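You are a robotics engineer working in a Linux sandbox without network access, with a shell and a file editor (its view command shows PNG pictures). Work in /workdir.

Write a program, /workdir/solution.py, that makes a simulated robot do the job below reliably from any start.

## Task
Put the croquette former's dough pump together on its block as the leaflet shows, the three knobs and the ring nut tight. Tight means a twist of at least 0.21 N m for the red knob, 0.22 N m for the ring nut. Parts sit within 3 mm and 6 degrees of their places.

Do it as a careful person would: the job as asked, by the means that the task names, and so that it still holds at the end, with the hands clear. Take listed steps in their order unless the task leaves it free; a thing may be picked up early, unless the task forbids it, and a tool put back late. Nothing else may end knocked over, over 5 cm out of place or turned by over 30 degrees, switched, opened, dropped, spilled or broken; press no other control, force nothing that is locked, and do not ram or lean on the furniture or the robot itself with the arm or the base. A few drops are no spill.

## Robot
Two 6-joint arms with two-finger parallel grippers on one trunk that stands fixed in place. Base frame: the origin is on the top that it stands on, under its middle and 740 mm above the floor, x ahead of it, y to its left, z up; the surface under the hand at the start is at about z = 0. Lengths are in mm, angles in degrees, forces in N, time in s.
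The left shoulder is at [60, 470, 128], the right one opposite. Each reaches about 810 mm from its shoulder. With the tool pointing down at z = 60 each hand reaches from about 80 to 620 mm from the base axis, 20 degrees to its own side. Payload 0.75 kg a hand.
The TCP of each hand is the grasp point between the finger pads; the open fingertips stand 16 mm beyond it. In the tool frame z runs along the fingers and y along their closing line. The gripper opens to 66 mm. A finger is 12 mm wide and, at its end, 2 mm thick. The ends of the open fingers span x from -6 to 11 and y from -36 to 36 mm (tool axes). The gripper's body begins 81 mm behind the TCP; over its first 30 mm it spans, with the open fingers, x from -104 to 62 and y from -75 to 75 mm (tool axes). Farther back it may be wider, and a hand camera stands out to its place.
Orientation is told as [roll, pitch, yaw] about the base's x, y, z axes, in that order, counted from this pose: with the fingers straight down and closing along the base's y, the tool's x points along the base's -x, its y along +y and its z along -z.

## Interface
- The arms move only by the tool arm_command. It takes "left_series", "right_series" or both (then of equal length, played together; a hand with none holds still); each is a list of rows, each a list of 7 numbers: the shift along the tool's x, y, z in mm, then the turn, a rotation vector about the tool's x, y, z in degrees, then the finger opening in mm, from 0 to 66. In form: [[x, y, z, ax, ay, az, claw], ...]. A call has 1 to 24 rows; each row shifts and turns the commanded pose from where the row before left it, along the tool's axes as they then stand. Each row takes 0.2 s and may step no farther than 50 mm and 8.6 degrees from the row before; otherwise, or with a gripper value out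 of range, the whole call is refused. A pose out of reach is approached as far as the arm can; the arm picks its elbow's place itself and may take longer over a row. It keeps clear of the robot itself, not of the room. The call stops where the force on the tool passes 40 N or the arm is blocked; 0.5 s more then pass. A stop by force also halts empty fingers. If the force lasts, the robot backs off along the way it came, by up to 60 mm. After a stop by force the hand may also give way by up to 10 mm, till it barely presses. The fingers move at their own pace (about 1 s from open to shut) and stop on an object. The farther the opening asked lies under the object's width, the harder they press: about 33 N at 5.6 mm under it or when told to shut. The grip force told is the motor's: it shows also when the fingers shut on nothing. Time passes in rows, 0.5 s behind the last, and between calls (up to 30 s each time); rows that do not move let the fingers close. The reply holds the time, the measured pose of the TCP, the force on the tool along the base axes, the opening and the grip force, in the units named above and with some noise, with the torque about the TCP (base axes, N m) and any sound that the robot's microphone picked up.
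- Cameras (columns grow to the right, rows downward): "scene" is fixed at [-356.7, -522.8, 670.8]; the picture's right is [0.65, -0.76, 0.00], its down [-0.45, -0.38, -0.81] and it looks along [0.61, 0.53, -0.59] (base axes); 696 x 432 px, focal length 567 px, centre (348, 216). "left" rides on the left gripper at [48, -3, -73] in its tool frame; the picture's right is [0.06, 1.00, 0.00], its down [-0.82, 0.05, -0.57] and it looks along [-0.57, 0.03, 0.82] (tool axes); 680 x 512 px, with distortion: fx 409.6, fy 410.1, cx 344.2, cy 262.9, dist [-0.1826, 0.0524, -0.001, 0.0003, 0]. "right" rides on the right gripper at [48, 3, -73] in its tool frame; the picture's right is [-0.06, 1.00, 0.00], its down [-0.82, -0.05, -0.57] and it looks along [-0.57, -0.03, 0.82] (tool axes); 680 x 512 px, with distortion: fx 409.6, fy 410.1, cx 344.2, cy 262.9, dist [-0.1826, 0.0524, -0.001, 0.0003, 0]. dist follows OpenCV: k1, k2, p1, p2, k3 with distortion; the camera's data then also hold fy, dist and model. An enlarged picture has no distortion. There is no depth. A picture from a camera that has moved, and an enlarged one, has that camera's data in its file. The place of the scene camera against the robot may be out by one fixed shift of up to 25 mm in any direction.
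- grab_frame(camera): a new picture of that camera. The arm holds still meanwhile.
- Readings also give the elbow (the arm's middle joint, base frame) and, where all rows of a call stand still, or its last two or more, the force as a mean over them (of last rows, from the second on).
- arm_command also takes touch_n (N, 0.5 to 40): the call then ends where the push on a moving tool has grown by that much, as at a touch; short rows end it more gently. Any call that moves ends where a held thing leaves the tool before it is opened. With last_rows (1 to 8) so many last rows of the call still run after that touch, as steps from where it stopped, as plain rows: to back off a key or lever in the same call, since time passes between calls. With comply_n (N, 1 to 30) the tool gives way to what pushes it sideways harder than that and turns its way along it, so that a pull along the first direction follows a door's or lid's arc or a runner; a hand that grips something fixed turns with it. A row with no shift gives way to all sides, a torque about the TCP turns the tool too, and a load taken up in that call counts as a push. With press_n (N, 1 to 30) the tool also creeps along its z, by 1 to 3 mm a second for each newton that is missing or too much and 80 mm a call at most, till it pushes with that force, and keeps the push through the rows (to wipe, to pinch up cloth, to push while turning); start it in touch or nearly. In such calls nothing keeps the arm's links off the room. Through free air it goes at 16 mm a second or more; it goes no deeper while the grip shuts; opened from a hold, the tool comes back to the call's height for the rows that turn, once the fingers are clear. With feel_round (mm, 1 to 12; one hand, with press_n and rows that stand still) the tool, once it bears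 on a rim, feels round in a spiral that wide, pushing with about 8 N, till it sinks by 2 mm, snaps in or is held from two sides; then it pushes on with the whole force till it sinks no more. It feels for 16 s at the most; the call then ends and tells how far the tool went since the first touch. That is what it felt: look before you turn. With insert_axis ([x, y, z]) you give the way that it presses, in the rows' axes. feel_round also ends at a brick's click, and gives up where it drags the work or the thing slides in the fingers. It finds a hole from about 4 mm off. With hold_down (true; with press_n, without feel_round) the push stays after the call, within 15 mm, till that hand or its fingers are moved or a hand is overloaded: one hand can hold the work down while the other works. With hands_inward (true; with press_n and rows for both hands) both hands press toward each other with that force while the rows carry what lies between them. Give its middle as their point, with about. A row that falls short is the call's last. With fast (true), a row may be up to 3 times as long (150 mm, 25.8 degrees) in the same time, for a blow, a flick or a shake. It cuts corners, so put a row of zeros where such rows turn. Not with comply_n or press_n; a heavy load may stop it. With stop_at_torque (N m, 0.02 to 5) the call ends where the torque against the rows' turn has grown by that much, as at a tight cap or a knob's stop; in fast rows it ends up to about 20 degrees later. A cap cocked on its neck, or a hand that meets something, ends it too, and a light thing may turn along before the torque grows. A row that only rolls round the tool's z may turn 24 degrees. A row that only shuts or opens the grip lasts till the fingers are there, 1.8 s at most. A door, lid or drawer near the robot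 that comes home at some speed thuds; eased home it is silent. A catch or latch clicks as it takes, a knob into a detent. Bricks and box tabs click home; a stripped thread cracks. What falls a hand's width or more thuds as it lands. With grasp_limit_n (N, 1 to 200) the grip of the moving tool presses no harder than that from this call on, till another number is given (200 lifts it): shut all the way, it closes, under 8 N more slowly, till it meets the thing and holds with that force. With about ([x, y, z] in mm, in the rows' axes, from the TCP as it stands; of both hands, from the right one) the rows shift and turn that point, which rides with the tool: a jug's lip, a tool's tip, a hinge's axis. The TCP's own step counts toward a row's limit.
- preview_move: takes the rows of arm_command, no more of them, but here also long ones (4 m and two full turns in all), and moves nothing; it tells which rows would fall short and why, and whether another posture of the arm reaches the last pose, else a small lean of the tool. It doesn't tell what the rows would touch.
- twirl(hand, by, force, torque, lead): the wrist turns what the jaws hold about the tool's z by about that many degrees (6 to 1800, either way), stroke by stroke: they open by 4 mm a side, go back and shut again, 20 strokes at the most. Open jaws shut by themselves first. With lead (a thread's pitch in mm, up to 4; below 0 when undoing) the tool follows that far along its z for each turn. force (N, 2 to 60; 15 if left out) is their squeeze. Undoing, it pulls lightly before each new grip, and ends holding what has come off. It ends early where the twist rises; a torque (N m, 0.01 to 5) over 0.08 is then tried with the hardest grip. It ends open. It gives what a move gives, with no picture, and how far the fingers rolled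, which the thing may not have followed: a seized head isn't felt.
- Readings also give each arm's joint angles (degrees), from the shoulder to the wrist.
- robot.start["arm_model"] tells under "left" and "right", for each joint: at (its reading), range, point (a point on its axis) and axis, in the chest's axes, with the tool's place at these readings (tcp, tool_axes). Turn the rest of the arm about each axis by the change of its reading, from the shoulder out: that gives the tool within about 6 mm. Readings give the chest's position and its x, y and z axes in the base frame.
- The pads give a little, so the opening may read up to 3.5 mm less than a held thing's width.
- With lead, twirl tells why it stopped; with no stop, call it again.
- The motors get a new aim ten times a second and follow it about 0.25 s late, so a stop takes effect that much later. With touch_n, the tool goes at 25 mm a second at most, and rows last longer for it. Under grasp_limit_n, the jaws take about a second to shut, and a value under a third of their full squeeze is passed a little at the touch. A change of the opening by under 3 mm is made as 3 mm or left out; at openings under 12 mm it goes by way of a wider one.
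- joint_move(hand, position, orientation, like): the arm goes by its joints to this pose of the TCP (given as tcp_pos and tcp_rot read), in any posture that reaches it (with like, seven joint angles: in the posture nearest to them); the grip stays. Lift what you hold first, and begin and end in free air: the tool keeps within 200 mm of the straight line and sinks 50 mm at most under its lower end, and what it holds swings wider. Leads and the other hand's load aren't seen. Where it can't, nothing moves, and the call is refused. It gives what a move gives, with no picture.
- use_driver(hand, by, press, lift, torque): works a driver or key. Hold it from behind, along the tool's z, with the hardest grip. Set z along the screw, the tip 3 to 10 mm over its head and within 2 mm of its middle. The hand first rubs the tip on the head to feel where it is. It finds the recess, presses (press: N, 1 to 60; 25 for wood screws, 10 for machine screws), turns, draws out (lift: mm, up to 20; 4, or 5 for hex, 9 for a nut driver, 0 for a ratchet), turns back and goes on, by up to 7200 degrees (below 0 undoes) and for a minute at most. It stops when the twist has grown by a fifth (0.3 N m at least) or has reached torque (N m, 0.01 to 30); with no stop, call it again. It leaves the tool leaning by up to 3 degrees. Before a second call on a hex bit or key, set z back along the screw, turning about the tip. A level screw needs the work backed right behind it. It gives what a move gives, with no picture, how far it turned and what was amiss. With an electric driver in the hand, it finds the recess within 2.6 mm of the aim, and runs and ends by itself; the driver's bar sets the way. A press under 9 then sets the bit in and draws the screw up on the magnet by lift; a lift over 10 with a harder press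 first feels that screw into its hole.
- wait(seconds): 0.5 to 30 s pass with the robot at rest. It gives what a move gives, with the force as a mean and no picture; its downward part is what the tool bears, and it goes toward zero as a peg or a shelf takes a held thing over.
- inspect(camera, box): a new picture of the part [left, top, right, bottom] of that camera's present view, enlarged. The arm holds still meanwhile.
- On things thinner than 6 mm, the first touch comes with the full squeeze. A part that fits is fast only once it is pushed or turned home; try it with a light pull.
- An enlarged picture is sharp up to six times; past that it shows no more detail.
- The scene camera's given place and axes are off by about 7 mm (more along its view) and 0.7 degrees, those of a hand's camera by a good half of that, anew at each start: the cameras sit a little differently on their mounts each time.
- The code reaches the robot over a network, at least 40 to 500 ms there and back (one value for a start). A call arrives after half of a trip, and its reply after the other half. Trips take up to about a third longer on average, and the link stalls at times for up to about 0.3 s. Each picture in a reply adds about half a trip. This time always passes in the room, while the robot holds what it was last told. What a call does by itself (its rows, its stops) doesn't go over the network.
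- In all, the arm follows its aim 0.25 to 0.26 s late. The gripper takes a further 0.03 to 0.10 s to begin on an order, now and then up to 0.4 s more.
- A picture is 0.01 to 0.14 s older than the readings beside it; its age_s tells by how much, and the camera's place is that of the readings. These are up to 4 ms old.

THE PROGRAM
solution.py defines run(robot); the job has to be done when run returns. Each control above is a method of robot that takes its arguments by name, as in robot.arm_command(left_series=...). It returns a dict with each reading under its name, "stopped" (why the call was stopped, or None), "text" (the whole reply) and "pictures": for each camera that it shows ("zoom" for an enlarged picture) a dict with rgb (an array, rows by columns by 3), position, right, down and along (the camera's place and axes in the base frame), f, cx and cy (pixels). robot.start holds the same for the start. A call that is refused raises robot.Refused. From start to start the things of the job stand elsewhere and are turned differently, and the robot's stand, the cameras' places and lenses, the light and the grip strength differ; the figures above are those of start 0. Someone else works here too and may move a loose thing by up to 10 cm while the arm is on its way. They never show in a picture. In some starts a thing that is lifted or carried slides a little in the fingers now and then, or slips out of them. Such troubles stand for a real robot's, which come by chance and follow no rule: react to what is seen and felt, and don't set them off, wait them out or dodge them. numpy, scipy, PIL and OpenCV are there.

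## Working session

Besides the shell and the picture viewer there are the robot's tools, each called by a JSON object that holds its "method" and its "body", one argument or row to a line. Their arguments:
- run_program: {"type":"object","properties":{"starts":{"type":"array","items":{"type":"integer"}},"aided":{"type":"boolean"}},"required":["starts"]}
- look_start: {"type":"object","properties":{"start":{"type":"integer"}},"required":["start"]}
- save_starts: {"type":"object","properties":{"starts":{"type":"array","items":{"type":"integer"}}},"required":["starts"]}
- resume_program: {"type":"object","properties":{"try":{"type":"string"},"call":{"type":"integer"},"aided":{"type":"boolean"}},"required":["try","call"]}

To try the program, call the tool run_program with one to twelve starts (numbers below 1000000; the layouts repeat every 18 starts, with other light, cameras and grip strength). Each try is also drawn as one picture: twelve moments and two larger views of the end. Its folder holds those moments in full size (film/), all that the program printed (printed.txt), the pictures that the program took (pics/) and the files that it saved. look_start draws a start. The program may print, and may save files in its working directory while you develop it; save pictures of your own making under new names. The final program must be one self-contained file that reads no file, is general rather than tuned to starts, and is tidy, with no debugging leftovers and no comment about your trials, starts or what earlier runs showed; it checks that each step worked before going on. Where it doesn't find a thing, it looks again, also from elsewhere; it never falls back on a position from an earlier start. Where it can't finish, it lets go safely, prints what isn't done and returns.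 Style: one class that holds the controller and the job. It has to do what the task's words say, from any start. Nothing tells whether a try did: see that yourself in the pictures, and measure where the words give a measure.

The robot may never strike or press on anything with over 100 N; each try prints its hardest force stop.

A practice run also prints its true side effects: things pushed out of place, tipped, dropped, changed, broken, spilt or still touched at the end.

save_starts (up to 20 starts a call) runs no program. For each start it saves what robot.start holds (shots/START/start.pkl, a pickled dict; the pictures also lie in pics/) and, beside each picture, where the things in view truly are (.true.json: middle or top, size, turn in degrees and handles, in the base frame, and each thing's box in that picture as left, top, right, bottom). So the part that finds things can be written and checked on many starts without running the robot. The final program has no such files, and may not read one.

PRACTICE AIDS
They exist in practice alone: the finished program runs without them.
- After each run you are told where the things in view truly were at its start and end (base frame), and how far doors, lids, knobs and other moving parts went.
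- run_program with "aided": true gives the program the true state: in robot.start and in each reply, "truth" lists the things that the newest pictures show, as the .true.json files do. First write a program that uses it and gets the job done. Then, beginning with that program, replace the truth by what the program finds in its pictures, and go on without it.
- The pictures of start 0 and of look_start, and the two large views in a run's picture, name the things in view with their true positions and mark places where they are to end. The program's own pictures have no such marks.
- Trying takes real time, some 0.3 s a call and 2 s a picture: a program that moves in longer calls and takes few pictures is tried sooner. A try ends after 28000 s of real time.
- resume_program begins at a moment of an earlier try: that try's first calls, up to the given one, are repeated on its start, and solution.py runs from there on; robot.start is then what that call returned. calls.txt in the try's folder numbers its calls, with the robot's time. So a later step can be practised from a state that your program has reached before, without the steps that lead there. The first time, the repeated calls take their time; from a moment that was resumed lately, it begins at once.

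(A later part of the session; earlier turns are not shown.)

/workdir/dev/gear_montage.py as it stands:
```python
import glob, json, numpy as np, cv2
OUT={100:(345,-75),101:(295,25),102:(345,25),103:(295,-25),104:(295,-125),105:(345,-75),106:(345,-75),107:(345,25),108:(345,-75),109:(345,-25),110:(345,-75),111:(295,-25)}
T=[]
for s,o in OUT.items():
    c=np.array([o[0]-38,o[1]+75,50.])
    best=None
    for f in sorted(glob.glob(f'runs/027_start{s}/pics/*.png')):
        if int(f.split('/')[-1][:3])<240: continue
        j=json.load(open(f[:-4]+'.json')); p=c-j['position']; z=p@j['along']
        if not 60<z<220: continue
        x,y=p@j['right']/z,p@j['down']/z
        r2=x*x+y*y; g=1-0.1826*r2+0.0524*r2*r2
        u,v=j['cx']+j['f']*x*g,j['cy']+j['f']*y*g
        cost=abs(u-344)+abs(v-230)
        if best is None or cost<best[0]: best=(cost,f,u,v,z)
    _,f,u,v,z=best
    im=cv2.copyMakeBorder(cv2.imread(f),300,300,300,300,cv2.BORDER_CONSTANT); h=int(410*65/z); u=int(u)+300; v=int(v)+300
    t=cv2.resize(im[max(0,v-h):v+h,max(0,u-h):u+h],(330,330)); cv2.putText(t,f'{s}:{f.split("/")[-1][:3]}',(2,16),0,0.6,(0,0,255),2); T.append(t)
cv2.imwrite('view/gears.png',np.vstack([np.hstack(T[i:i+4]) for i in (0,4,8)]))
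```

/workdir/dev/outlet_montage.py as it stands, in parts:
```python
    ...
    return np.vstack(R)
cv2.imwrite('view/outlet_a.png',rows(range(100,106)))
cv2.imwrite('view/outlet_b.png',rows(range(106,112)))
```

{"method": "run_program", "body": {
  "starts": [112,113,114,115,116,117,118,119,120,121,122,123],
  "aided": false
}}

```text
start 112: the program ran to its end; ended at 922 s after 477 calls; force stops 0; side effects: none; picture: runs/033_start112/film.png
truly, at the start (base frame, mm): pump gear middle [358.0, -227.0, 16.0], turned -168.0 degrees; pump gear middle [478.0, -183.0, 16.0], turned 138.0 degrees; pump cover middle [281.0, 216.0, 17.0], turned 7.0 degrees; filling tube middle [449.0, -26.0, 24.0], turned -118.0 degrees; nozzle seal middle [481.0, -110.0, 3.0], turned -155.0 degrees; dough nozzle middle [369.0, -394.0, 18.0], turned -97.0 degrees; red knob middle [316.0, 425.0, 12.0], turned -165.0 degrees; red knob middle [459.0, 31.0, 12.0], turned 134.0 degrees; red knob middle [489.0, 125.0, 12.0], turned -165.0 degrees; ring nut middle [265.0, -312.0, 8.0], turned -130.0 degrees; shaft block middle [264.0, -197.0, 10.0], turned -82.0 degrees; leaflet middle [656.0, -1.0, 133.0], turned -88.0 degrees
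truly, at the end (base frame, mm): gear shaft middle [307.0, 21.0, 28.0], turned -68.0 degrees; pump gear middle [308.0, 21.0, 36.0], turned -145.0 degrees; gear shaft middle [307.0, -21.0, 28.0], turned -67.0 degrees; pump gear middle [308.0, -20.0, 36.0], turned 168.0 degrees; pump cover middle [304.0, 0.0, 55.0], turned -90.0 degrees; filling tube middle [345.0, -75.0, 70.0], turned -103.0 degrees; nozzle seal middle [345.0, -75.0, 55.0], turned -156.0 degrees; dough nozzle middle [345.0, -76.0, 75.0], turned -51.0 degrees; red knob middle [259.0, 68.0, 57.0], turned 132.0 degrees; red knob middle [259.0, -68.0, 57.0], turned 113.0 degrees; red knob middle [357.0, 0.0, 57.0], turned -169.0 degrees; ring nut middle [345.0, -75.0, 64.0], turned -109.0 degrees; shaft block middle [264.0, -197.0, 10.0], turned -82.0 degrees
The pump is put together.

start 113: the program ran to its end; ended at 918 s after 484 calls; force stops 0; side effects: none; picture: runs/033_start113/film.png
truly, at the start (base frame, mm): gear shaft middle [433.0, -180.0, 28.0], turned -99.0 degrees; pump gear middle [344.0, 184.0, 16.0], turned 19.0 degrees; gear shaft middle [424.0, -239.0, 28.0], turned -99.0 degrees; pump gear middle [468.0, -90.0, 16.0], turned 2.0 degrees; pump cover middle [390.0, 388.0, 17.0], turned -3.0 degrees; filling tube middle [160.0, 94.0, 24.0], turned -1.0 degrees; nozzle seal middle [157.0, -163.0, 3.0], turned 4.0 degrees; dough nozzle middle [502.0, -191.0, 18.0], turned 69.0 degrees; red knob middle [393.0, -26.0, 12.0], turned 77.0 degrees; red knob middle [450.0, 53.0, 12.0], turned -12.0 degrees; red knob middle [457.0, 217.0, 12.0], turned -98.0 degrees; ring nut middle [267.0, -388.0, 8.0], turned -29.0 degrees; shaft block middle [429.0,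 -210.0, 10.0], turned -99.0 degrees; leaflet middle [665.0, -56.0, 133.0], turned -90.0 degrees
truly, at the end (base frame, mm): pump gear middle [307.0, 20.0, 36.0], turned -10.0 degrees; pump gear middle [308.0, -20.0, 36.0], turned 32.0 degrees; pump cover middle [304.0, 1.0, 55.0], turned -90.0 degrees; filling tube middle [345.0, -75.0, 70.0], turned 44.0 degrees; dough nozzle middle [345.0, -75.0, 75.0], turned 130.0 degrees; red knob middle [259.0, -68.0, 57.0], turned -67.0 degrees; red knob middle [357.0, 0.0, 57.0], turned -51.0 degrees; red knob middle [259.0, 68.0, 57.0], turned -151.0 degrees; ring nut middle [345.0, -75.0, 64.0], turned 19.0 degrees; shaft block middle [428.0, -210.0, 10.0], turned -99.0 degrees
Setback: the ring nut slipped out of the fingers.
The pump is put together.

start 114: the program ran to its end; ended at 1089 s after 572 calls; force stops 0; side effects: none; picture: runs/033_start114/film.png
truly, at the start (base frame, mm): gear shaft middle [292.0, -230.0, 28.0], turned -72.0 degrees; pump gear middle [436.0, -229.0, 16.0], turned 180.0 degrees; gear shaft middle [311.0, -287.0, 28.0], turned -72.0 degrees; pump gear middle [91.0, -155.0, 16.0], turned -134.0 degrees; pump cover middle [147.0, 279.0, 17.0], turned -55.0 degrees; filling tube middle [485.0, 0.0, 24.0], turned -130.0 degrees; dough nozzle middle [390.0, -154.0, 18.0], turned -90.0 degrees; red knob middle [346.0, 186.0, 12.0], turned -17.0 degrees; red knob middle [486.0, 347.0, 12.0], turned -76.0 degrees; red knob middle [501.0, 124.0, 12.0], turned -14.0 degrees; ring nut middle [207.0, -395.0, 8.0], turned -81.0 degrees; shaft block middle [302.0, -258.0, 10.0], turned -72.0 degrees; leaflet middle [654.0, 3.0, 133.0], turned -92.0 degrees
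truly, at the end (base frame, mm): gear shaft middle [307.0, -20.0, 28.0], turned 28.0 degrees; pump gear middle [307.0, -20.0, 36.0], turned -150.0 degrees; pump gear middle [307.0, 21.0, 36.0], turned 132.0 degrees; pump cover middle [303.0, 0.0, 55.0], turned -89.0 degrees; filling tube middle [345.0, -74.0, 70.0], turned -114.0 degrees; dough nozzle middle [345.0, -74.0, 75.0], turned -90.0 degrees; red knob middle [259.0, 68.0, 57.0], turned -53.0 degrees; red knob middle [357.0, 0.0, 57.0], turned -143.0 degrees; red knob middle [259.0, -68.0, 57.0], turned -14.0 degrees; ring nut middle [345.0, -75.0, 64.0], turned -96.0 degrees; shaft block middle [302.0, -258.0, 10.0], turned -73.0 degrees
Setback: the shaft slipped out of the fingers.
Setback: the shaft slipped out of the fingers.
Setback: the shaft is not where it was.
The pump is put together.

start 115: the program ran to its end; ended at 995 s after 492 calls; force stops 0; side effects: none; picture: runs/033_start115/film.png
truly, at the start (base frame, mm): gear shaft middle [373.0, -118.0, 28.0], turned -109.0 degrees; pump gear middle [141.0, -103.0, 16.0], turned -114.0 degrees; gear shaft middle [353.0, -175.0, 28.0], turned -109.0 degrees; pump gear middle [126.0, -271.0, 16.0], turned 90.0 degrees; pump cover middle [189.0, 290.0, 17.0], turned -139.0 degrees; filling tube middle [437.0, -7.0, 24.0], turned 130.0 degrees; nozzle seal middle [117.0, 14.0, 3.0], turned -8.0 degrees; dough nozzle middle [447.0, -303.0, 18.0], turned 94.0 degrees; red knob middle [207.0, -120.0, 12.0], turned 100.0 degrees; red knob middle [391.0, 149.0, 12.0], turned -164.0 degrees; red knob middle [351.0, 229.0, 12.0], turned 117.0 degrees; ring nut middle [338.0, -302.0, 8.0], turned -174.0 degrees; shaft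 block middle [363.0, -146.0, 10.0], turned -109.0 degrees; leaflet middle [626.0, 19.0, 133.0], turned -90.0 degrees
truly, at the end (base frame, mm): gear shaft middle [257.0, 29.0, 28.0], turned -78.0 degrees; pump gear middle [258.0, 71.0, 36.0], turned -153.0 degrees; gear shaft middle [257.0, 71.0, 28.0], turned -79.0 degrees; pump gear middle [257.0, 29.0, 36.0], turned 90.0 degrees; pump cover middle [254.0, 49.0, 55.0], turned -90.0 degrees; filling tube middle [295.0, -25.0, 70.0], turned 146.0 degrees; dough nozzle middle [295.0, -25.0, 75.0], turned 126.0 degrees; red knob middle [209.0, -18.0, 57.0], turned 89.0 degrees; red knob middle [307.0, 50.0, 57.0], turned 159.0 degrees; red knob middle [209.0, 118.0, 57.0], turned 59.0 degrees; ring nut middle [295.0, -25.0, 64.0], turned -153.0 degrees; shaft block middle [363.0, -147.0, 10.0], turned -109.0 degrees
Setback: the knob is not where it was.
The pump is put together.

start 116: the program ran to its end; ended at 937 s after 509 calls; force stops 0; side effects: none; picture: runs/033_start116/film.png
truly, at the start (base frame, mm): gear shaft middle [315.0, -227.0, 28.0], turned -80.0 degrees; pump gear middle [210.0, -472.0, 16.0], turned 20.0 degrees; gear shaft middle [325.0, -287.0, 28.0], turned -80.0 degrees; pump gear middle [167.0, -110.0, 16.0], turned -172.0 degrees; pump cover middle [236.0, 303.0, 17.0], turned -76.0 degrees; filling tube middle [473.0, -231.0, 24.0], turned -23.0 degrees; nozzle seal middle [150.0, -298.0, 3.0], turned -94.0 degrees; dough nozzle middle [401.0, 110.0, 18.0], turned -119.0 degrees; red knob middle [292.0, 464.0, 12.0], turned 6.0 degrees; red knob middle [409.0, -123.0, 12.0], turned 58.0 degrees; red knob middle [247.0, 145.0, 12.0], turned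 122.0 degrees; ring nut middle [385.0, -455.0, 8.0], turned 91.0 degrees; shaft block middle [320.0, -257.0, 10.0], turned -80.0 degrees
truly, at the end (base frame, mm): pump gear middle [307.0, -20.0, 36.0], turned 75.0 degrees; pump gear middle [307.0, 21.0, 36.0], turned 128.0 degrees; pump cover middle [304.0, -1.0, 55.0], turned -90.0 degrees; filling tube middle [345.0, -75.0, 70.0], turned -8.0 degrees; dough nozzle middle [345.0, -75.0, 75.0], turned -162.0 degrees; red knob middle [357.0, 0.0, 57.0], turned 138.0 degrees; red knob middle [259.0, -68.0, 57.0], turned 96.0 degrees; red knob middle [259.0, 68.0, 57.0], turned 104.0 degrees; ring nut middle [345.0, -75.0, 64.0], turned 141.0 degrees; shaft block middle [321.0, -258.0, 10.0], turned -81.0 degrees
The pump is put together.

start 117: the program ran to its end; ended at 1070 s after 522 calls; force stops 0; side effects: none; picture: runs/033_start117/film.png
truly, at the start (base frame, mm): gear shaft middle [371.0, -130.0, 28.0], turned -104.0 degrees; pump gear middle [453.0, 86.0, 16.0], turned 126.0 degrees; gear shaft middle [356.0, -188.0, 28.0], turned -104.0 degrees; pump gear middle [456.0, -276.0, 16.0], turned -73.0 degrees; pump cover middle [126.0, 256.0, 17.0], turned -156.0 degrees; filling tube middle [473.0, 154.0, 24.0], turned 46.0 degrees; nozzle seal middle [410.0, -52.0, 3.0], turned -47.0 degrees; dough nozzle middle [200.0, -146.0, 18.0], turned 149.0 degrees; red knob middle [366.0, 296.0, 12.0], turned -179.0 degrees; red knob middle [459.0, 313.0, 12.0], turned 56.0 degrees; red knob middle [363.0, 393.0, 12.0], turned 82.0 degrees; ring nut middle [223.0, -267.0, 8.0], turned 83.0 degrees; shaft block middle [363.0, -159.0, 10.0], turned -104.0 degrees; leaflet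 middle [664.0, 117.0, 133.0], turned -92.0 degrees
truly, at the end (base frame, mm): gear shaft middle [307.0, 120.0, 28.0], turned -59.0 degrees; pump gear middle [307.0, 79.0, 36.0], turned 111.0 degrees; gear shaft middle [307.0, 80.0, 28.0], turned -90.0 degrees; pump gear middle [307.0, 120.0, 36.0], turned -43.0 degrees; pump cover middle [304.0, 99.0, 55.0], turned -90.0 degrees; filling tube middle [345.0, 25.0, 70.0], turned 15.0 degrees; dough nozzle middle [345.0, 25.0, 75.0], turned 149.0 degrees; red knob middle [259.0, 168.0, 57.0], turned 129.0 degrees; red knob middle [357.0, 100.0, 57.0], turned 5.0 degrees; red knob middle [259.0, 32.0, 57.0], turned 10.0 degrees; ring nut middle [345.0, 25.0, 64.0], turned 88.0 degrees; shaft block middle [363.0, -160.0, 10.0], turned -105.0 degrees
The pump is put together.

start 118: the program ran to its end; ended at 941 s after 484 calls; force stops 0; side effects: none; picture: runs/033_start118/film.png
truly, at the start (base frame, mm): gear shaft middle [357.0, -232.0, 28.0], turned -96.0 degrees; pump gear middle [218.0, -178.0, 16.0], turned -89.0 degrees; gear shaft middle [350.0, -291.0, 28.0], turned -96.0 degrees; pump gear middle [131.0, -233.0, 16.0], turned -118.0 degrees; pump cover middle [71.0, 198.0, 17.0], turned -147.0 degrees; filling tube middle [327.0, -165.0, 24.0], turned 49.0 degrees; dough nozzle middle [451.0, -266.0, 18.0], turned 71.0 degrees; red knob middle [166.0, 32.0, 12.0], turned 129.0 degrees; red knob middle [393.0, 255.0, 12.0], turned 93.0 degrees; red knob middle [381.0, 179.0, 12.0], turned 2.0 degrees; ring nut middle [174.0, -96.0, 8.0], turned 64.0 degrees; shaft block middle [353.0, -262.0, 10.0], turned -96.0 degrees; leaflet middle [651.0, 17.0, 133.0], turned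 -94.0 degrees
truly, at the end (base frame, mm): gear shaft middle [307.0, -20.0, 28.0], turned -65.0 degrees; pump gear middle [307.0, -20.0, 36.0], turned -89.0 degrees; pump gear middle [307.0, 21.0, 36.0], turned -162.0 degrees; pump cover middle [304.0, -1.0, 55.0], turned -90.0 degrees; filling tube middle [344.0, -75.0, 70.0], turned 64.0 degrees; nozzle seal middle [345.0, -75.0, 55.0], turned 92.0 degrees; dough nozzle middle [345.0, -75.0, 75.0], turned 102.0 degrees; red knob middle [259.0, -68.0, 57.0], turned 109.0 degrees; red knob middle [357.0, 0.0, 57.0], turned 43.0 degrees; red knob middle [259.0, 68.0, 57.0], turned -34.0 degrees; ring nut middle [345.0, -75.0, 64.0], turned 38.0 degrees; shaft block middle [352.0, -259.0, 10.0], turned -95.0 degrees
Setback: the knob is not where it was.
The pump is put together.

start 119: the program ran to its end; ended at 933 s after 495 calls; force stops 0; side effects: none; picture: runs/033_start119/film.png
truly, at the start (base frame, mm): gear shaft middle [310.0, -136.0, 28.0], turned -94.0 degrees; pump gear middle [215.0, -232.0, 16.0], turned 40.0 degrees; gear shaft middle [305.0, -196.0, 28.0], turned -94.0 degrees; pump gear middle [387.0, -157.0, 16.0], turned 17.0 degrees; pump cover middle [247.0, 411.0, 17.0], turned 107.0 degrees; filling tube middle [104.0, -4.0, 24.0], turned -9.0 degrees; nozzle seal middle [382.0, 20.0, 3.0], turned -139.0 degrees; dough nozzle middle [255.0, -62.0, 18.0], turned -107.0 degrees; red knob middle [445.0, 120.0, 12.0], turned 7.0 degrees; red knob middle [282.0, 245.0, 12.0], turned -170.0 degrees; red knob middle [117.0, 243.0, 12.0], turned 112.0 degrees; ring nut middle [229.0, -328.0, 8.0], turned 132.0 degrees; shaft block middle [307.0, -166.0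, 10.0], turned -94.0 degrees; leaflet middle [593.0, 69.0, 133.0], turned -85.0 degrees
truly, at the end (base frame, mm): pump gear middle [257.0, 120.0, 36.0], turned 64.0 degrees; pump gear middle [257.0, 79.0, 36.0], turned 48.0 degrees; pump cover middle [253.0, 100.0, 55.0], turned -90.0 degrees; filling tube middle [294.0, 25.0, 70.0], turned -90.0 degrees; nozzle seal middle [295.0, 25.0, 55.0], turned -74.0 degrees; dough nozzle middle [294.0, 25.0, 75.0], turned -106.0 degrees; red knob middle [307.0, 100.0, 57.0], turned 15.0 degrees; red knob middle [209.0, 168.0, 57.0], turned 155.0 degrees; red knob middle [209.0, 32.0, 57.0], turned 29.0 degrees; ring nut middle [295.0, 25.0, 64.0], turned 129.0 degrees; shaft block middle [308.0, -167.0, 10.0], turned -94.0 degrees
The pump is put together.

start 120: the program ran to its end; ended at 968 s after 499 calls; force stops 0; side effects: none; picture: runs/033_start120/film.png
truly, at the start (base frame, mm): gear shaft middle [221.0, -76.0, 28.0], turned -81.0 degrees; pump gear middle [157.0, 104.0, 16.0], turned -120.0 degrees; gear shaft middle [230.0, -135.0, 28.0], turned -81.0 degrees; pump gear middle [43.0, -242.0, 16.0], turned -6.0 degrees; pump cover middle [265.0, 395.0, 17.0], turned -95.0 degrees; filling tube middle [275.0, -323.0, 24.0], turned 4.0 degrees; nozzle seal middle [430.0, -186.0, 3.0], turned 73.0 degrees; dough nozzle middle [512.0, 12.0, 18.0], turned 136.0 degrees; red knob middle [418.0, 351.0, 12.0], turned 103.0 degrees; red knob middle [423.0, 292.0, 12.0], turned -171.0 degrees; red knob middle [503.0, 171.0, 12.0], turned -136.0 degrees; ring nut middle [252.0, -240.0, 8.0], turned 90.0 degrees; shaft block middle [225.0, -105.0, 10.0], turned -81.0 degrees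; leaflet middle [673.0, 163.0, 133.0], turned -91.0 degrees
truly, at the end (base frame, mm): pump gear middle [307.0, 79.0, 36.0], turned -180.0 degrees; pump gear middle [307.0, 120.0, 36.0], turned -112.0 degrees; pump cover middle [304.0, 100.0, 55.0], turned -89.0 degrees; filling tube middle [345.0, 25.0, 70.0], turned 36.0 degrees; dough nozzle middle [345.0, 24.0, 75.0], turned 121.0 degrees; red knob middle [259.0, 32.0, 57.0], turned 37.0 degrees; red knob middle [259.0, 168.0, 57.0], turned 135.0 degrees; red knob middle [357.0, 100.0, 57.0], turned -143.0 degrees; ring nut middle [345.0, 25.0, 64.0], turned 97.0 degrees; shaft block middle [225.0, -105.0, 10.0], turned -81.0 degrees
The pump is put together.

start 121: the program ran to its end; ended at 1163 s after 546 calls; force stops 0; side effects: none; picture: runs/033_start121/film.png
truly, at the start (base frame, mm): gear shaft middle [303.0, -108.0, 28.0], turned -105.0 degrees; pump gear middle [70.0, -109.0, 16.0], turned -42.0 degrees; gear shaft middle [287.0, -166.0, 28.0], turned -105.0 degrees; pump gear middle [450.0, 30.0, 16.0], turned -70.0 degrees; pump cover middle [51.0, 197.0, 17.0], turned -90.0 degrees; filling tube middle [200.0, -96.0, 24.0], turned -122.0 degrees; nozzle seal middle [363.0, -218.0, 3.0], turned 72.0 degrees; dough nozzle middle [409.0, -142.0, 18.0], turned 17.0 degrees; red knob middle [316.0, 314.0, 12.0], turned -97.0 degrees; red knob middle [448.0, 351.0, 12.0], turned -43.0 degrees; red knob middle [351.0, 254.0, 12.0], turned -130.0 degrees; ring nut middle [233.0, -359.0, 8.0], turned -135.0 degrees; shaft block middle [295.0, -137.0, 10.0], turned -105.0 degrees; leaflet middle [605.0, 153.0, 133.0], turned -87.0 degrees
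truly, at the end (base frame, mm): gear shaft middle [257.0, 29.0, 28.0], turned -90.0 degrees; pump gear middle [257.0, 29.0, 36.0], turned -119.0 degrees; gear shaft middle [257.0, 70.0, 28.0], turned -76.0 degrees; pump gear middle [257.0, 70.0, 36.0], turned -84.0 degrees; pump cover middle [254.0, 49.0, 55.0], turned -90.0 degrees; nozzle seal middle [294.0, -26.0, 55.0], turned 88.0 degrees; dough nozzle middle [295.0, -26.0, 75.0], turned 32.0 degrees; red knob middle [307.0, 50.0, 57.0], turned -146.0 degrees; red knob middle [209.0, -18.0, 57.0], turned -50.0 degrees; ring nut middle [295.0, -25.0, 64.0], turned -115.0 degrees; shaft block middle [295.0, -137.0, 10.0], turned -105.0 degrees; leaflet middle [605.0, 153.0, 133.0], turned -87.0 degrees
Setback: the gear is not where it was.
Setback: the gear cannot be got at.
The pump is put together.

start 122: the program ran to its end; ended at 920 s after 490 calls; force stops 0; side effects: none; picture: runs/033_start122/film.png
truly, at the start (base frame, mm): gear shaft middle [259.0, -276.0, 28.0], turned -88.0 degrees; pump gear middle [182.0, -344.0, 16.0], turned 179.0 degrees; gear shaft middle [261.0, -336.0, 28.0], turned -88.0 degrees; pump gear middle [400.0, -57.0, 16.0], turned 145.0 degrees; pump cover middle [138.0, 218.0, 17.0], turned 109.0 degrees; filling tube middle [438.0, -178.0, 24.0], turned 154.0 degrees; nozzle seal middle [459.0, -318.0, 3.0], turned 39.0 degrees; dough nozzle middle [425.0, -403.0, 18.0], turned 71.0 degrees; red knob middle [431.0, 84.0, 12.0], turned -30.0 degrees; red knob middle [298.0, -204.0, 12.0], turned -75.0 degrees; red knob middle [289.0, 104.0, 12.0], turned -159.0 degrees; ring nut middle [256.0, -443.0, 8.0], turned 48.0 degrees; shaft block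 middle [260.0, -306.0, 10.0], turned -88.0 degrees; leaflet middle [600.0, -148.0, 133.0], turned -87.0 degrees
truly, at the end (base frame, mm): pump gear middle [258.0, -70.0, 36.0], turned -166.0 degrees; pump gear middle [258.0, -29.0, 36.0], turned -171.0 degrees; pump cover middle [253.0, -50.0, 55.0], turned -90.0 degrees; filling tube middle [296.0, -125.0, 70.0], turned 139.0 degrees; dough nozzle middle [296.0, -125.0, 75.0], turned 115.0 degrees; red knob middle [209.0, -118.0, 57.0], turned -87.0 degrees; red knob middle [307.0, -50.0, 57.0], turned -81.0 degrees; red knob middle [209.0, 18.0, 57.0], turned 166.0 degrees; ring nut middle [295.0, -125.0, 64.0], turned 101.0 degrees; shaft block middle [260.0, -306.0, 10.0], turned -88.0 degrees; leaflet middle [600.0, -148.0, 133.0], turned -87.0 degrees
The pump is put together.

start 123: the program ran to its end; ended at 992 s after 535 calls; force stops 0; side effects: none; picture: runs/033_start123/film.png
truly, at the start (base frame, mm): gear shaft middle [340.0, -181.0, 28.0], turned -88.0 degrees; pump gear middle [223.0, -147.0, 16.0], turned 180.0 degrees; gear shaft middle [341.0, -241.0, 28.0], turned -88.0 degrees; pump gear middle [481.0, -363.0, 16.0], turned 38.0 degrees; pump cover middle [250.0, 335.0, 17.0], turned -48.0 degrees; filling tube middle [337.0, -362.0, 24.0], turned 136.0 degrees; nozzle seal middle [452.0, -138.0, 3.0], turned -134.0 degrees; dough nozzle middle [476.0, -11.0, 18.0], turned -116.0 degrees; red knob middle [433.0, 205.0, 12.0], turned 13.0 degrees; red knob middle [266.0, 154.0, 12.0], turned 109.0 degrees; red knob middle [339.0, 191.0, 12.0], turned -177.0 degrees; ring nut middle [453.0, -216.0, 8.0], turned -135.0 degrees; shaft block middle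 [341.0, -211.0, 10.0], turned -88.0 degrees; leaflet middle [668.0, 11.0, 133.0], turned -89.0 degrees
truly, at the end (base frame, mm): gear shaft middle [307.0, -21.0, 28.0], turned -58.0 degrees; pump gear middle [307.0, 21.0, 36.0], turned -150.0 degrees; pump gear middle [307.0, -21.0, 36.0], turned 83.0 degrees; pump cover middle [304.0, -1.0, 55.0], turned -90.0 degrees; filling tube middle [345.0, -74.0, 70.0], turned -179.0 degrees; nozzle seal middle [345.0, -74.0, 55.0], turned -119.0 degrees; dough nozzle middle [345.0, -75.0, 75.0], turned -116.0 degrees; red knob middle [259.0, -68.0, 57.0], turned -73.0 degrees; red knob middle [357.0, 0.0, 57.0], turned 88.0 degrees; red knob middle [259.0, 68.0, 57.0], turned 146.0 degrees; ring nut middle [345.0, -75.0, 64.0], turned -116.0 degrees; shaft block middle [340.0, -210.0, 10.0], turned -89.0 degrees
Setback: the cover is not where it was.
Setback: the cover does not go into its place.
The pump is put together.
```

```bash
cd /workdir && sed -e 's/^OUT=.*/OUT={112:(345,-75),113:(345,-75),114:(345,-75),115:(295,-25),116:(345,-75),117:(345,25),118:(345,-75),119:(295,25),120:(345,25),121:(295,-25),122:(295,-125),123:(345,-75)}/; s/027_start/033_start/; s/range(100,106)/range(112,118)/; s/range(106,112)/range(118,124)/; s/outlet_a/outlet_c/; s/outlet_b/outlet_d/' dev/outlet_montage.py > /tmp/om.py && python3 /tmp/om.py && sed -e 's/^OUT=.*/OUT={112:(345,-75),113:(345,-75),114:(345,-75),115:(295,-25),116:(345,-75),117:(345,25),118:(345,-75),119:(295,25),120:(345,25),121:(295,-25),122:(295,-125),123:(345,-75)}/; s/027_start/033_start/; s/gears.png/gears2.png/' dev/gear_montage.py > /tmp/gm.py && python3 /tmp/gm.py; for s in 114 121 123; do ls runs/033_start$s/pics/*.png | xargs -n1 basename | sed 's/.png//' | tr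 '\n' ' '; echo; done
```

```text
000_left 000_right 000_scene 004_right 006_right 009_right 011_right 014_right 016_right 019_right 021_right 024_right 026_right 032_left 034_left 037_left 039_left 042_left 044_left 047_left 049_left 052_left 058_right 069_right 079_right 082_right 084_right 088_right 095_right 105_right 109_right 111_right 113_right 116_right 120_right 130_right 141_right 155_right 167_right 179_right 181_right 193_left 201_left 209_left 214_right 224_right 234_right 238_right 248_right 260_right 264_left 272_left 280_left 284_left 291_left 301_left 350_left 353_left 361_left 373_left 420_left 425_left 433_left 442_left 501_left 505_right 512_right 523_right 526_right 535_right 545_right 549_right 557_right 567_right 570_right 580_right 593_right 623_right 
000_left 000_right 000_scene 004_right 006_right 009_right 011_right 014_right 016_right 019_right 021_right 024_right 026_right 032_left 034_left 037_left 039_left 042_left 044_left 047_left 049_left 052_left 058_right 070_right 083_right 086_right 095_right 106_right 111_left 119_left 132_left 138_right 140_right 142_right 147_left 150_left 152_left 154_left 159_right 161_right 164_right 166_right 172_left 178_right 183_left 185_left 188_left 190_left 194_right 197_right 199_right 201_right 207_left 209_left 213_left 219_right 227_right 239_right 243_left 252_left 261_left 264_left 271_left 282_left 337_left 340_left 348_left 357_left 407_left 411_left 417_left 425_left 477_left 481_right 490_right 499_right 502_right 510_right 523_right 526_right 534_right 545_right 549_right 555_right 569_right 597_right 
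000_left 000_right 000_scene 004_right 006_right 009_right 011_right 014_right 016_right 019_right 021_right 024_right 026_right 032_left 034_left 037_left 039_left 042_left 044_left 047_left 049_left 052_left 058_right 066_right 077_right 081_right 091_right 100_right 105_right 113_right 125_right 129_right 135_right 146_right 150_left 153_left 155_left 157_left 161_left 168_left 176_left 183_left 190_left 199_left 209_left 215_left 230_left 238_left 247_left 250_left 257_left 266_left 319_left 322_left 331_left 343_left 392_left 395_left 402_left 413_left 471_left 475_right 481_right 490_right 493_right 500_right 512_right 516_right 523_right 534_right 537_right 544_right 556_right 585_right 
```

View /workdir/view/outlet_c.png

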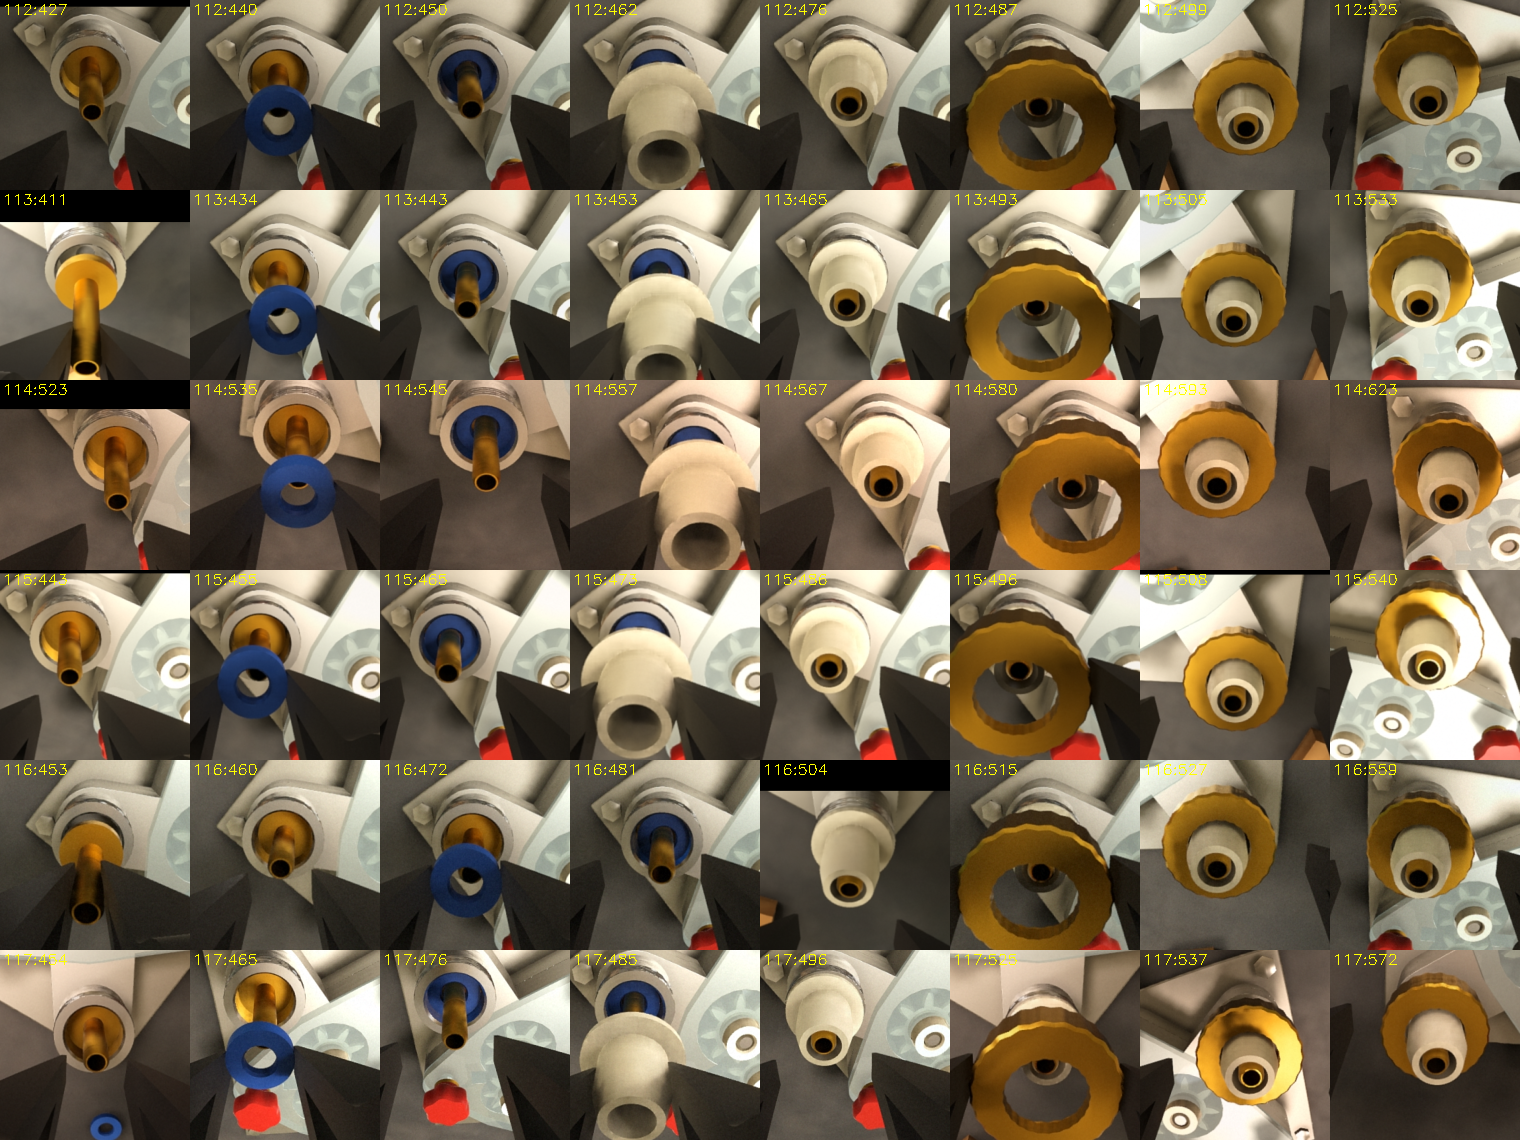

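View /workdir/view/outlet_d.png

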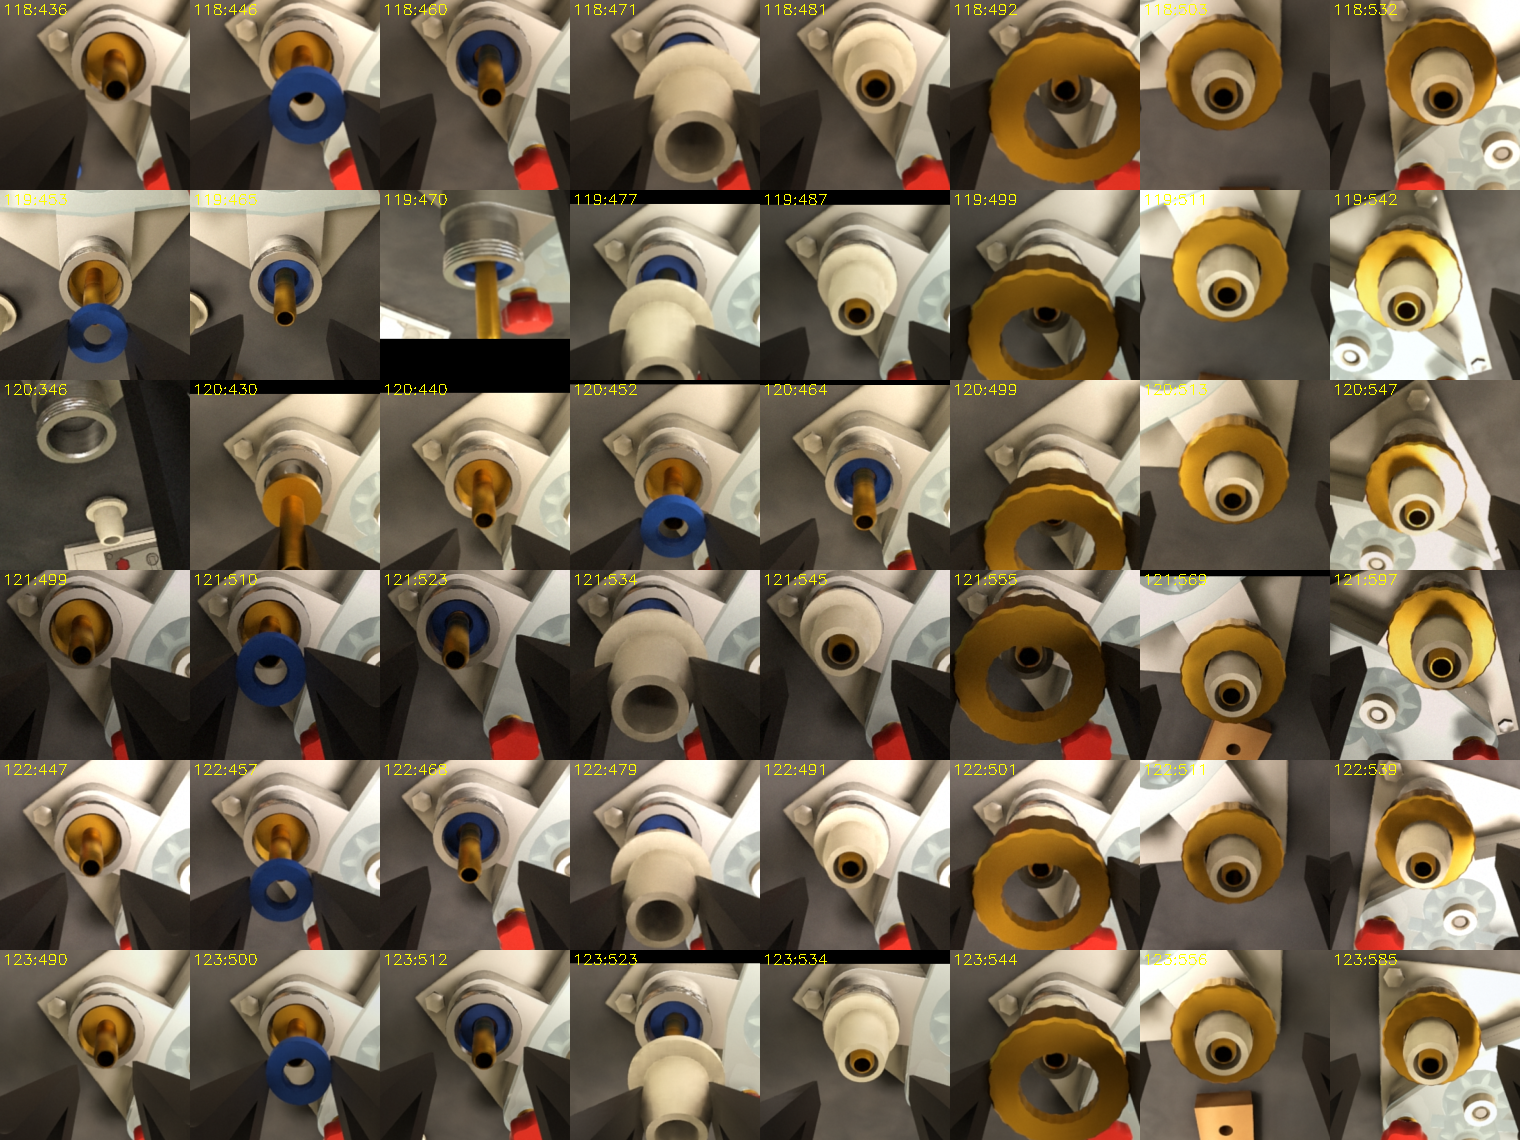

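View /workdir/view/gears2.png

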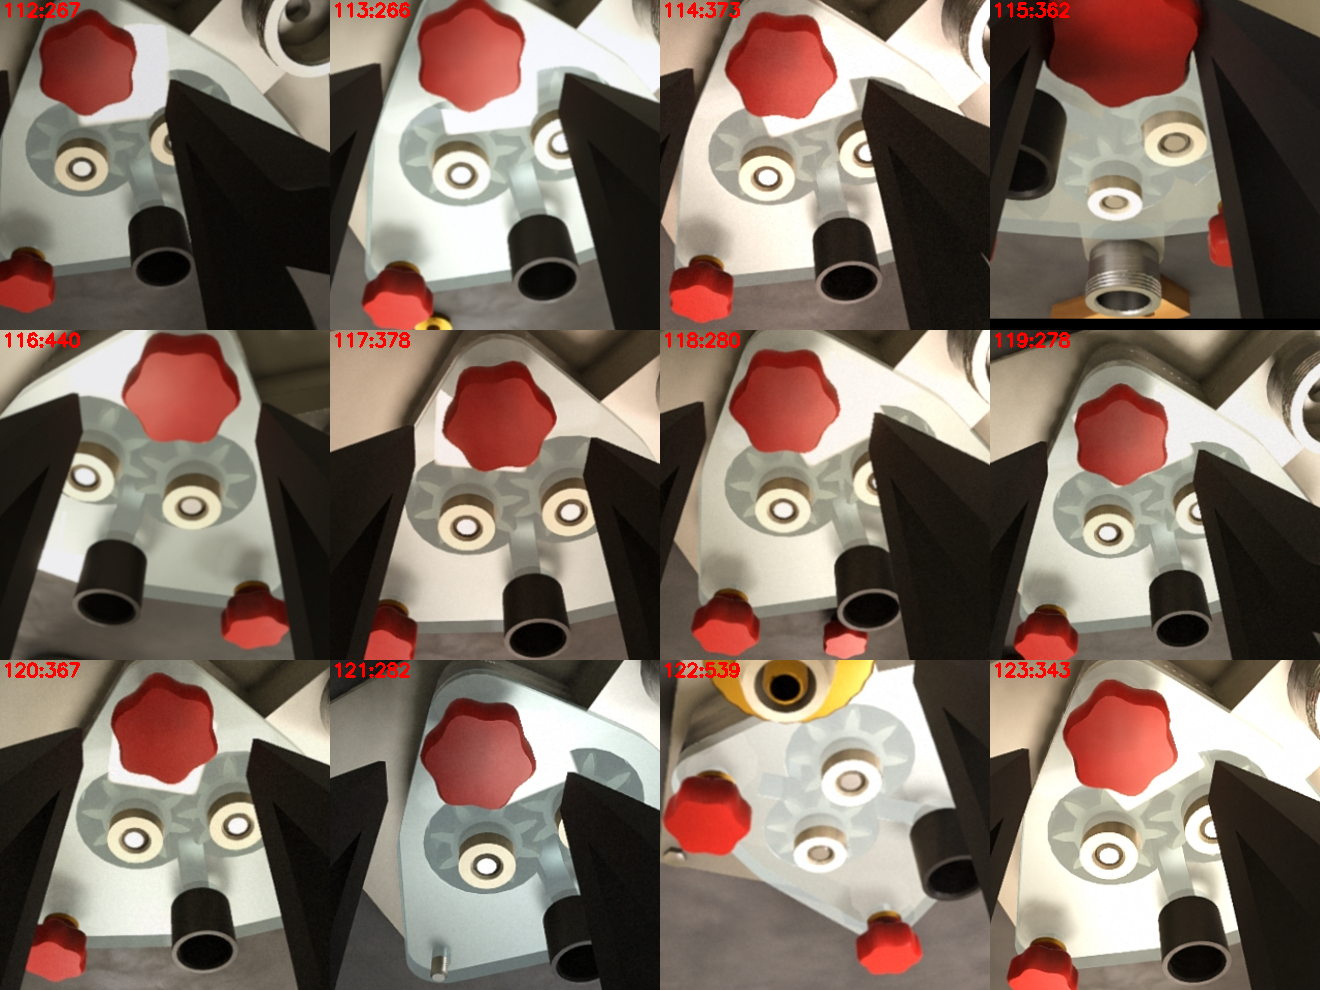

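View /workdir/runs/033_start121/film.png

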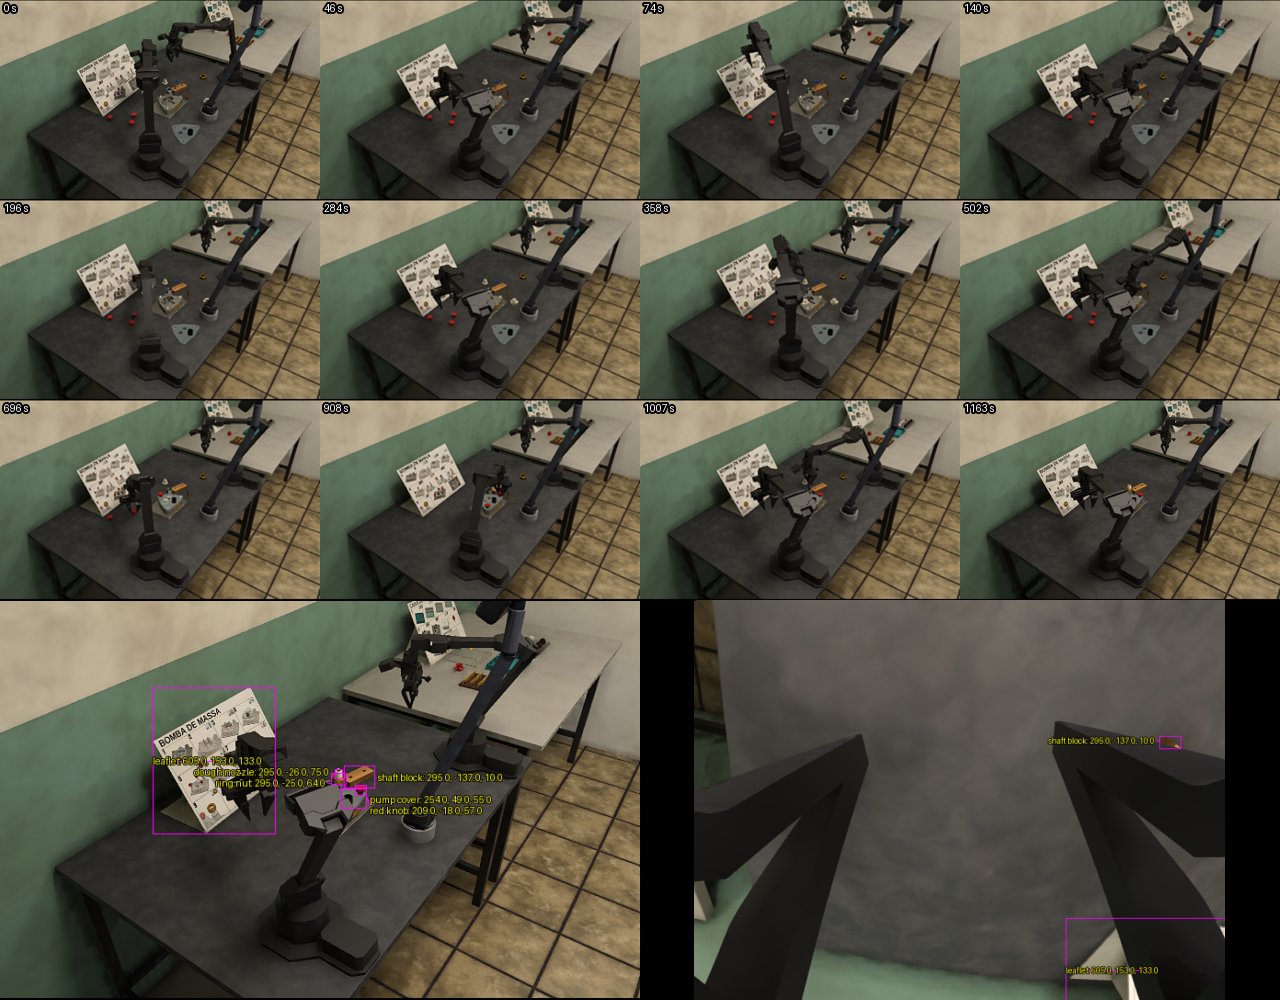

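```bash
cd /workdir && python3 - <<'E'
import cv2,numpy as np,glob
def sheet(name,items,cols=4):
    T=[]
    for s,n in items:
        f=glob.glob(f'runs/033_start{s}/pics/{n:03d}_*.png')[0]
        t=cv2.resize(cv2.imread(f),(400,301),interpolation=cv2.INTER_AREA); cv2.putText(t,f'{s}:{n}',(4,20),0,0.7,(0,255,255),2); T.append(t)
    T+=[np.zeros_like(T[0])]*(-len(T)%cols)
    cv2.imwrite(name,np.vstack([np.hstack(T[i:i+cols]) for i in range(0,len(T),cols)]))
sheet('view/s_a.png',[(121,597),(121,407),(121,138),(121,207),(123,168),(123,176),(123,183),(123,190),(123,199),(123,209),(123,238),(123,247)])
sheet('view/s_b.png',[(114,n) for n in (58,69,79,88,95,105,109,120,130,141,155,167,179,181,193,201)])
E
```

```text
(no output)
```

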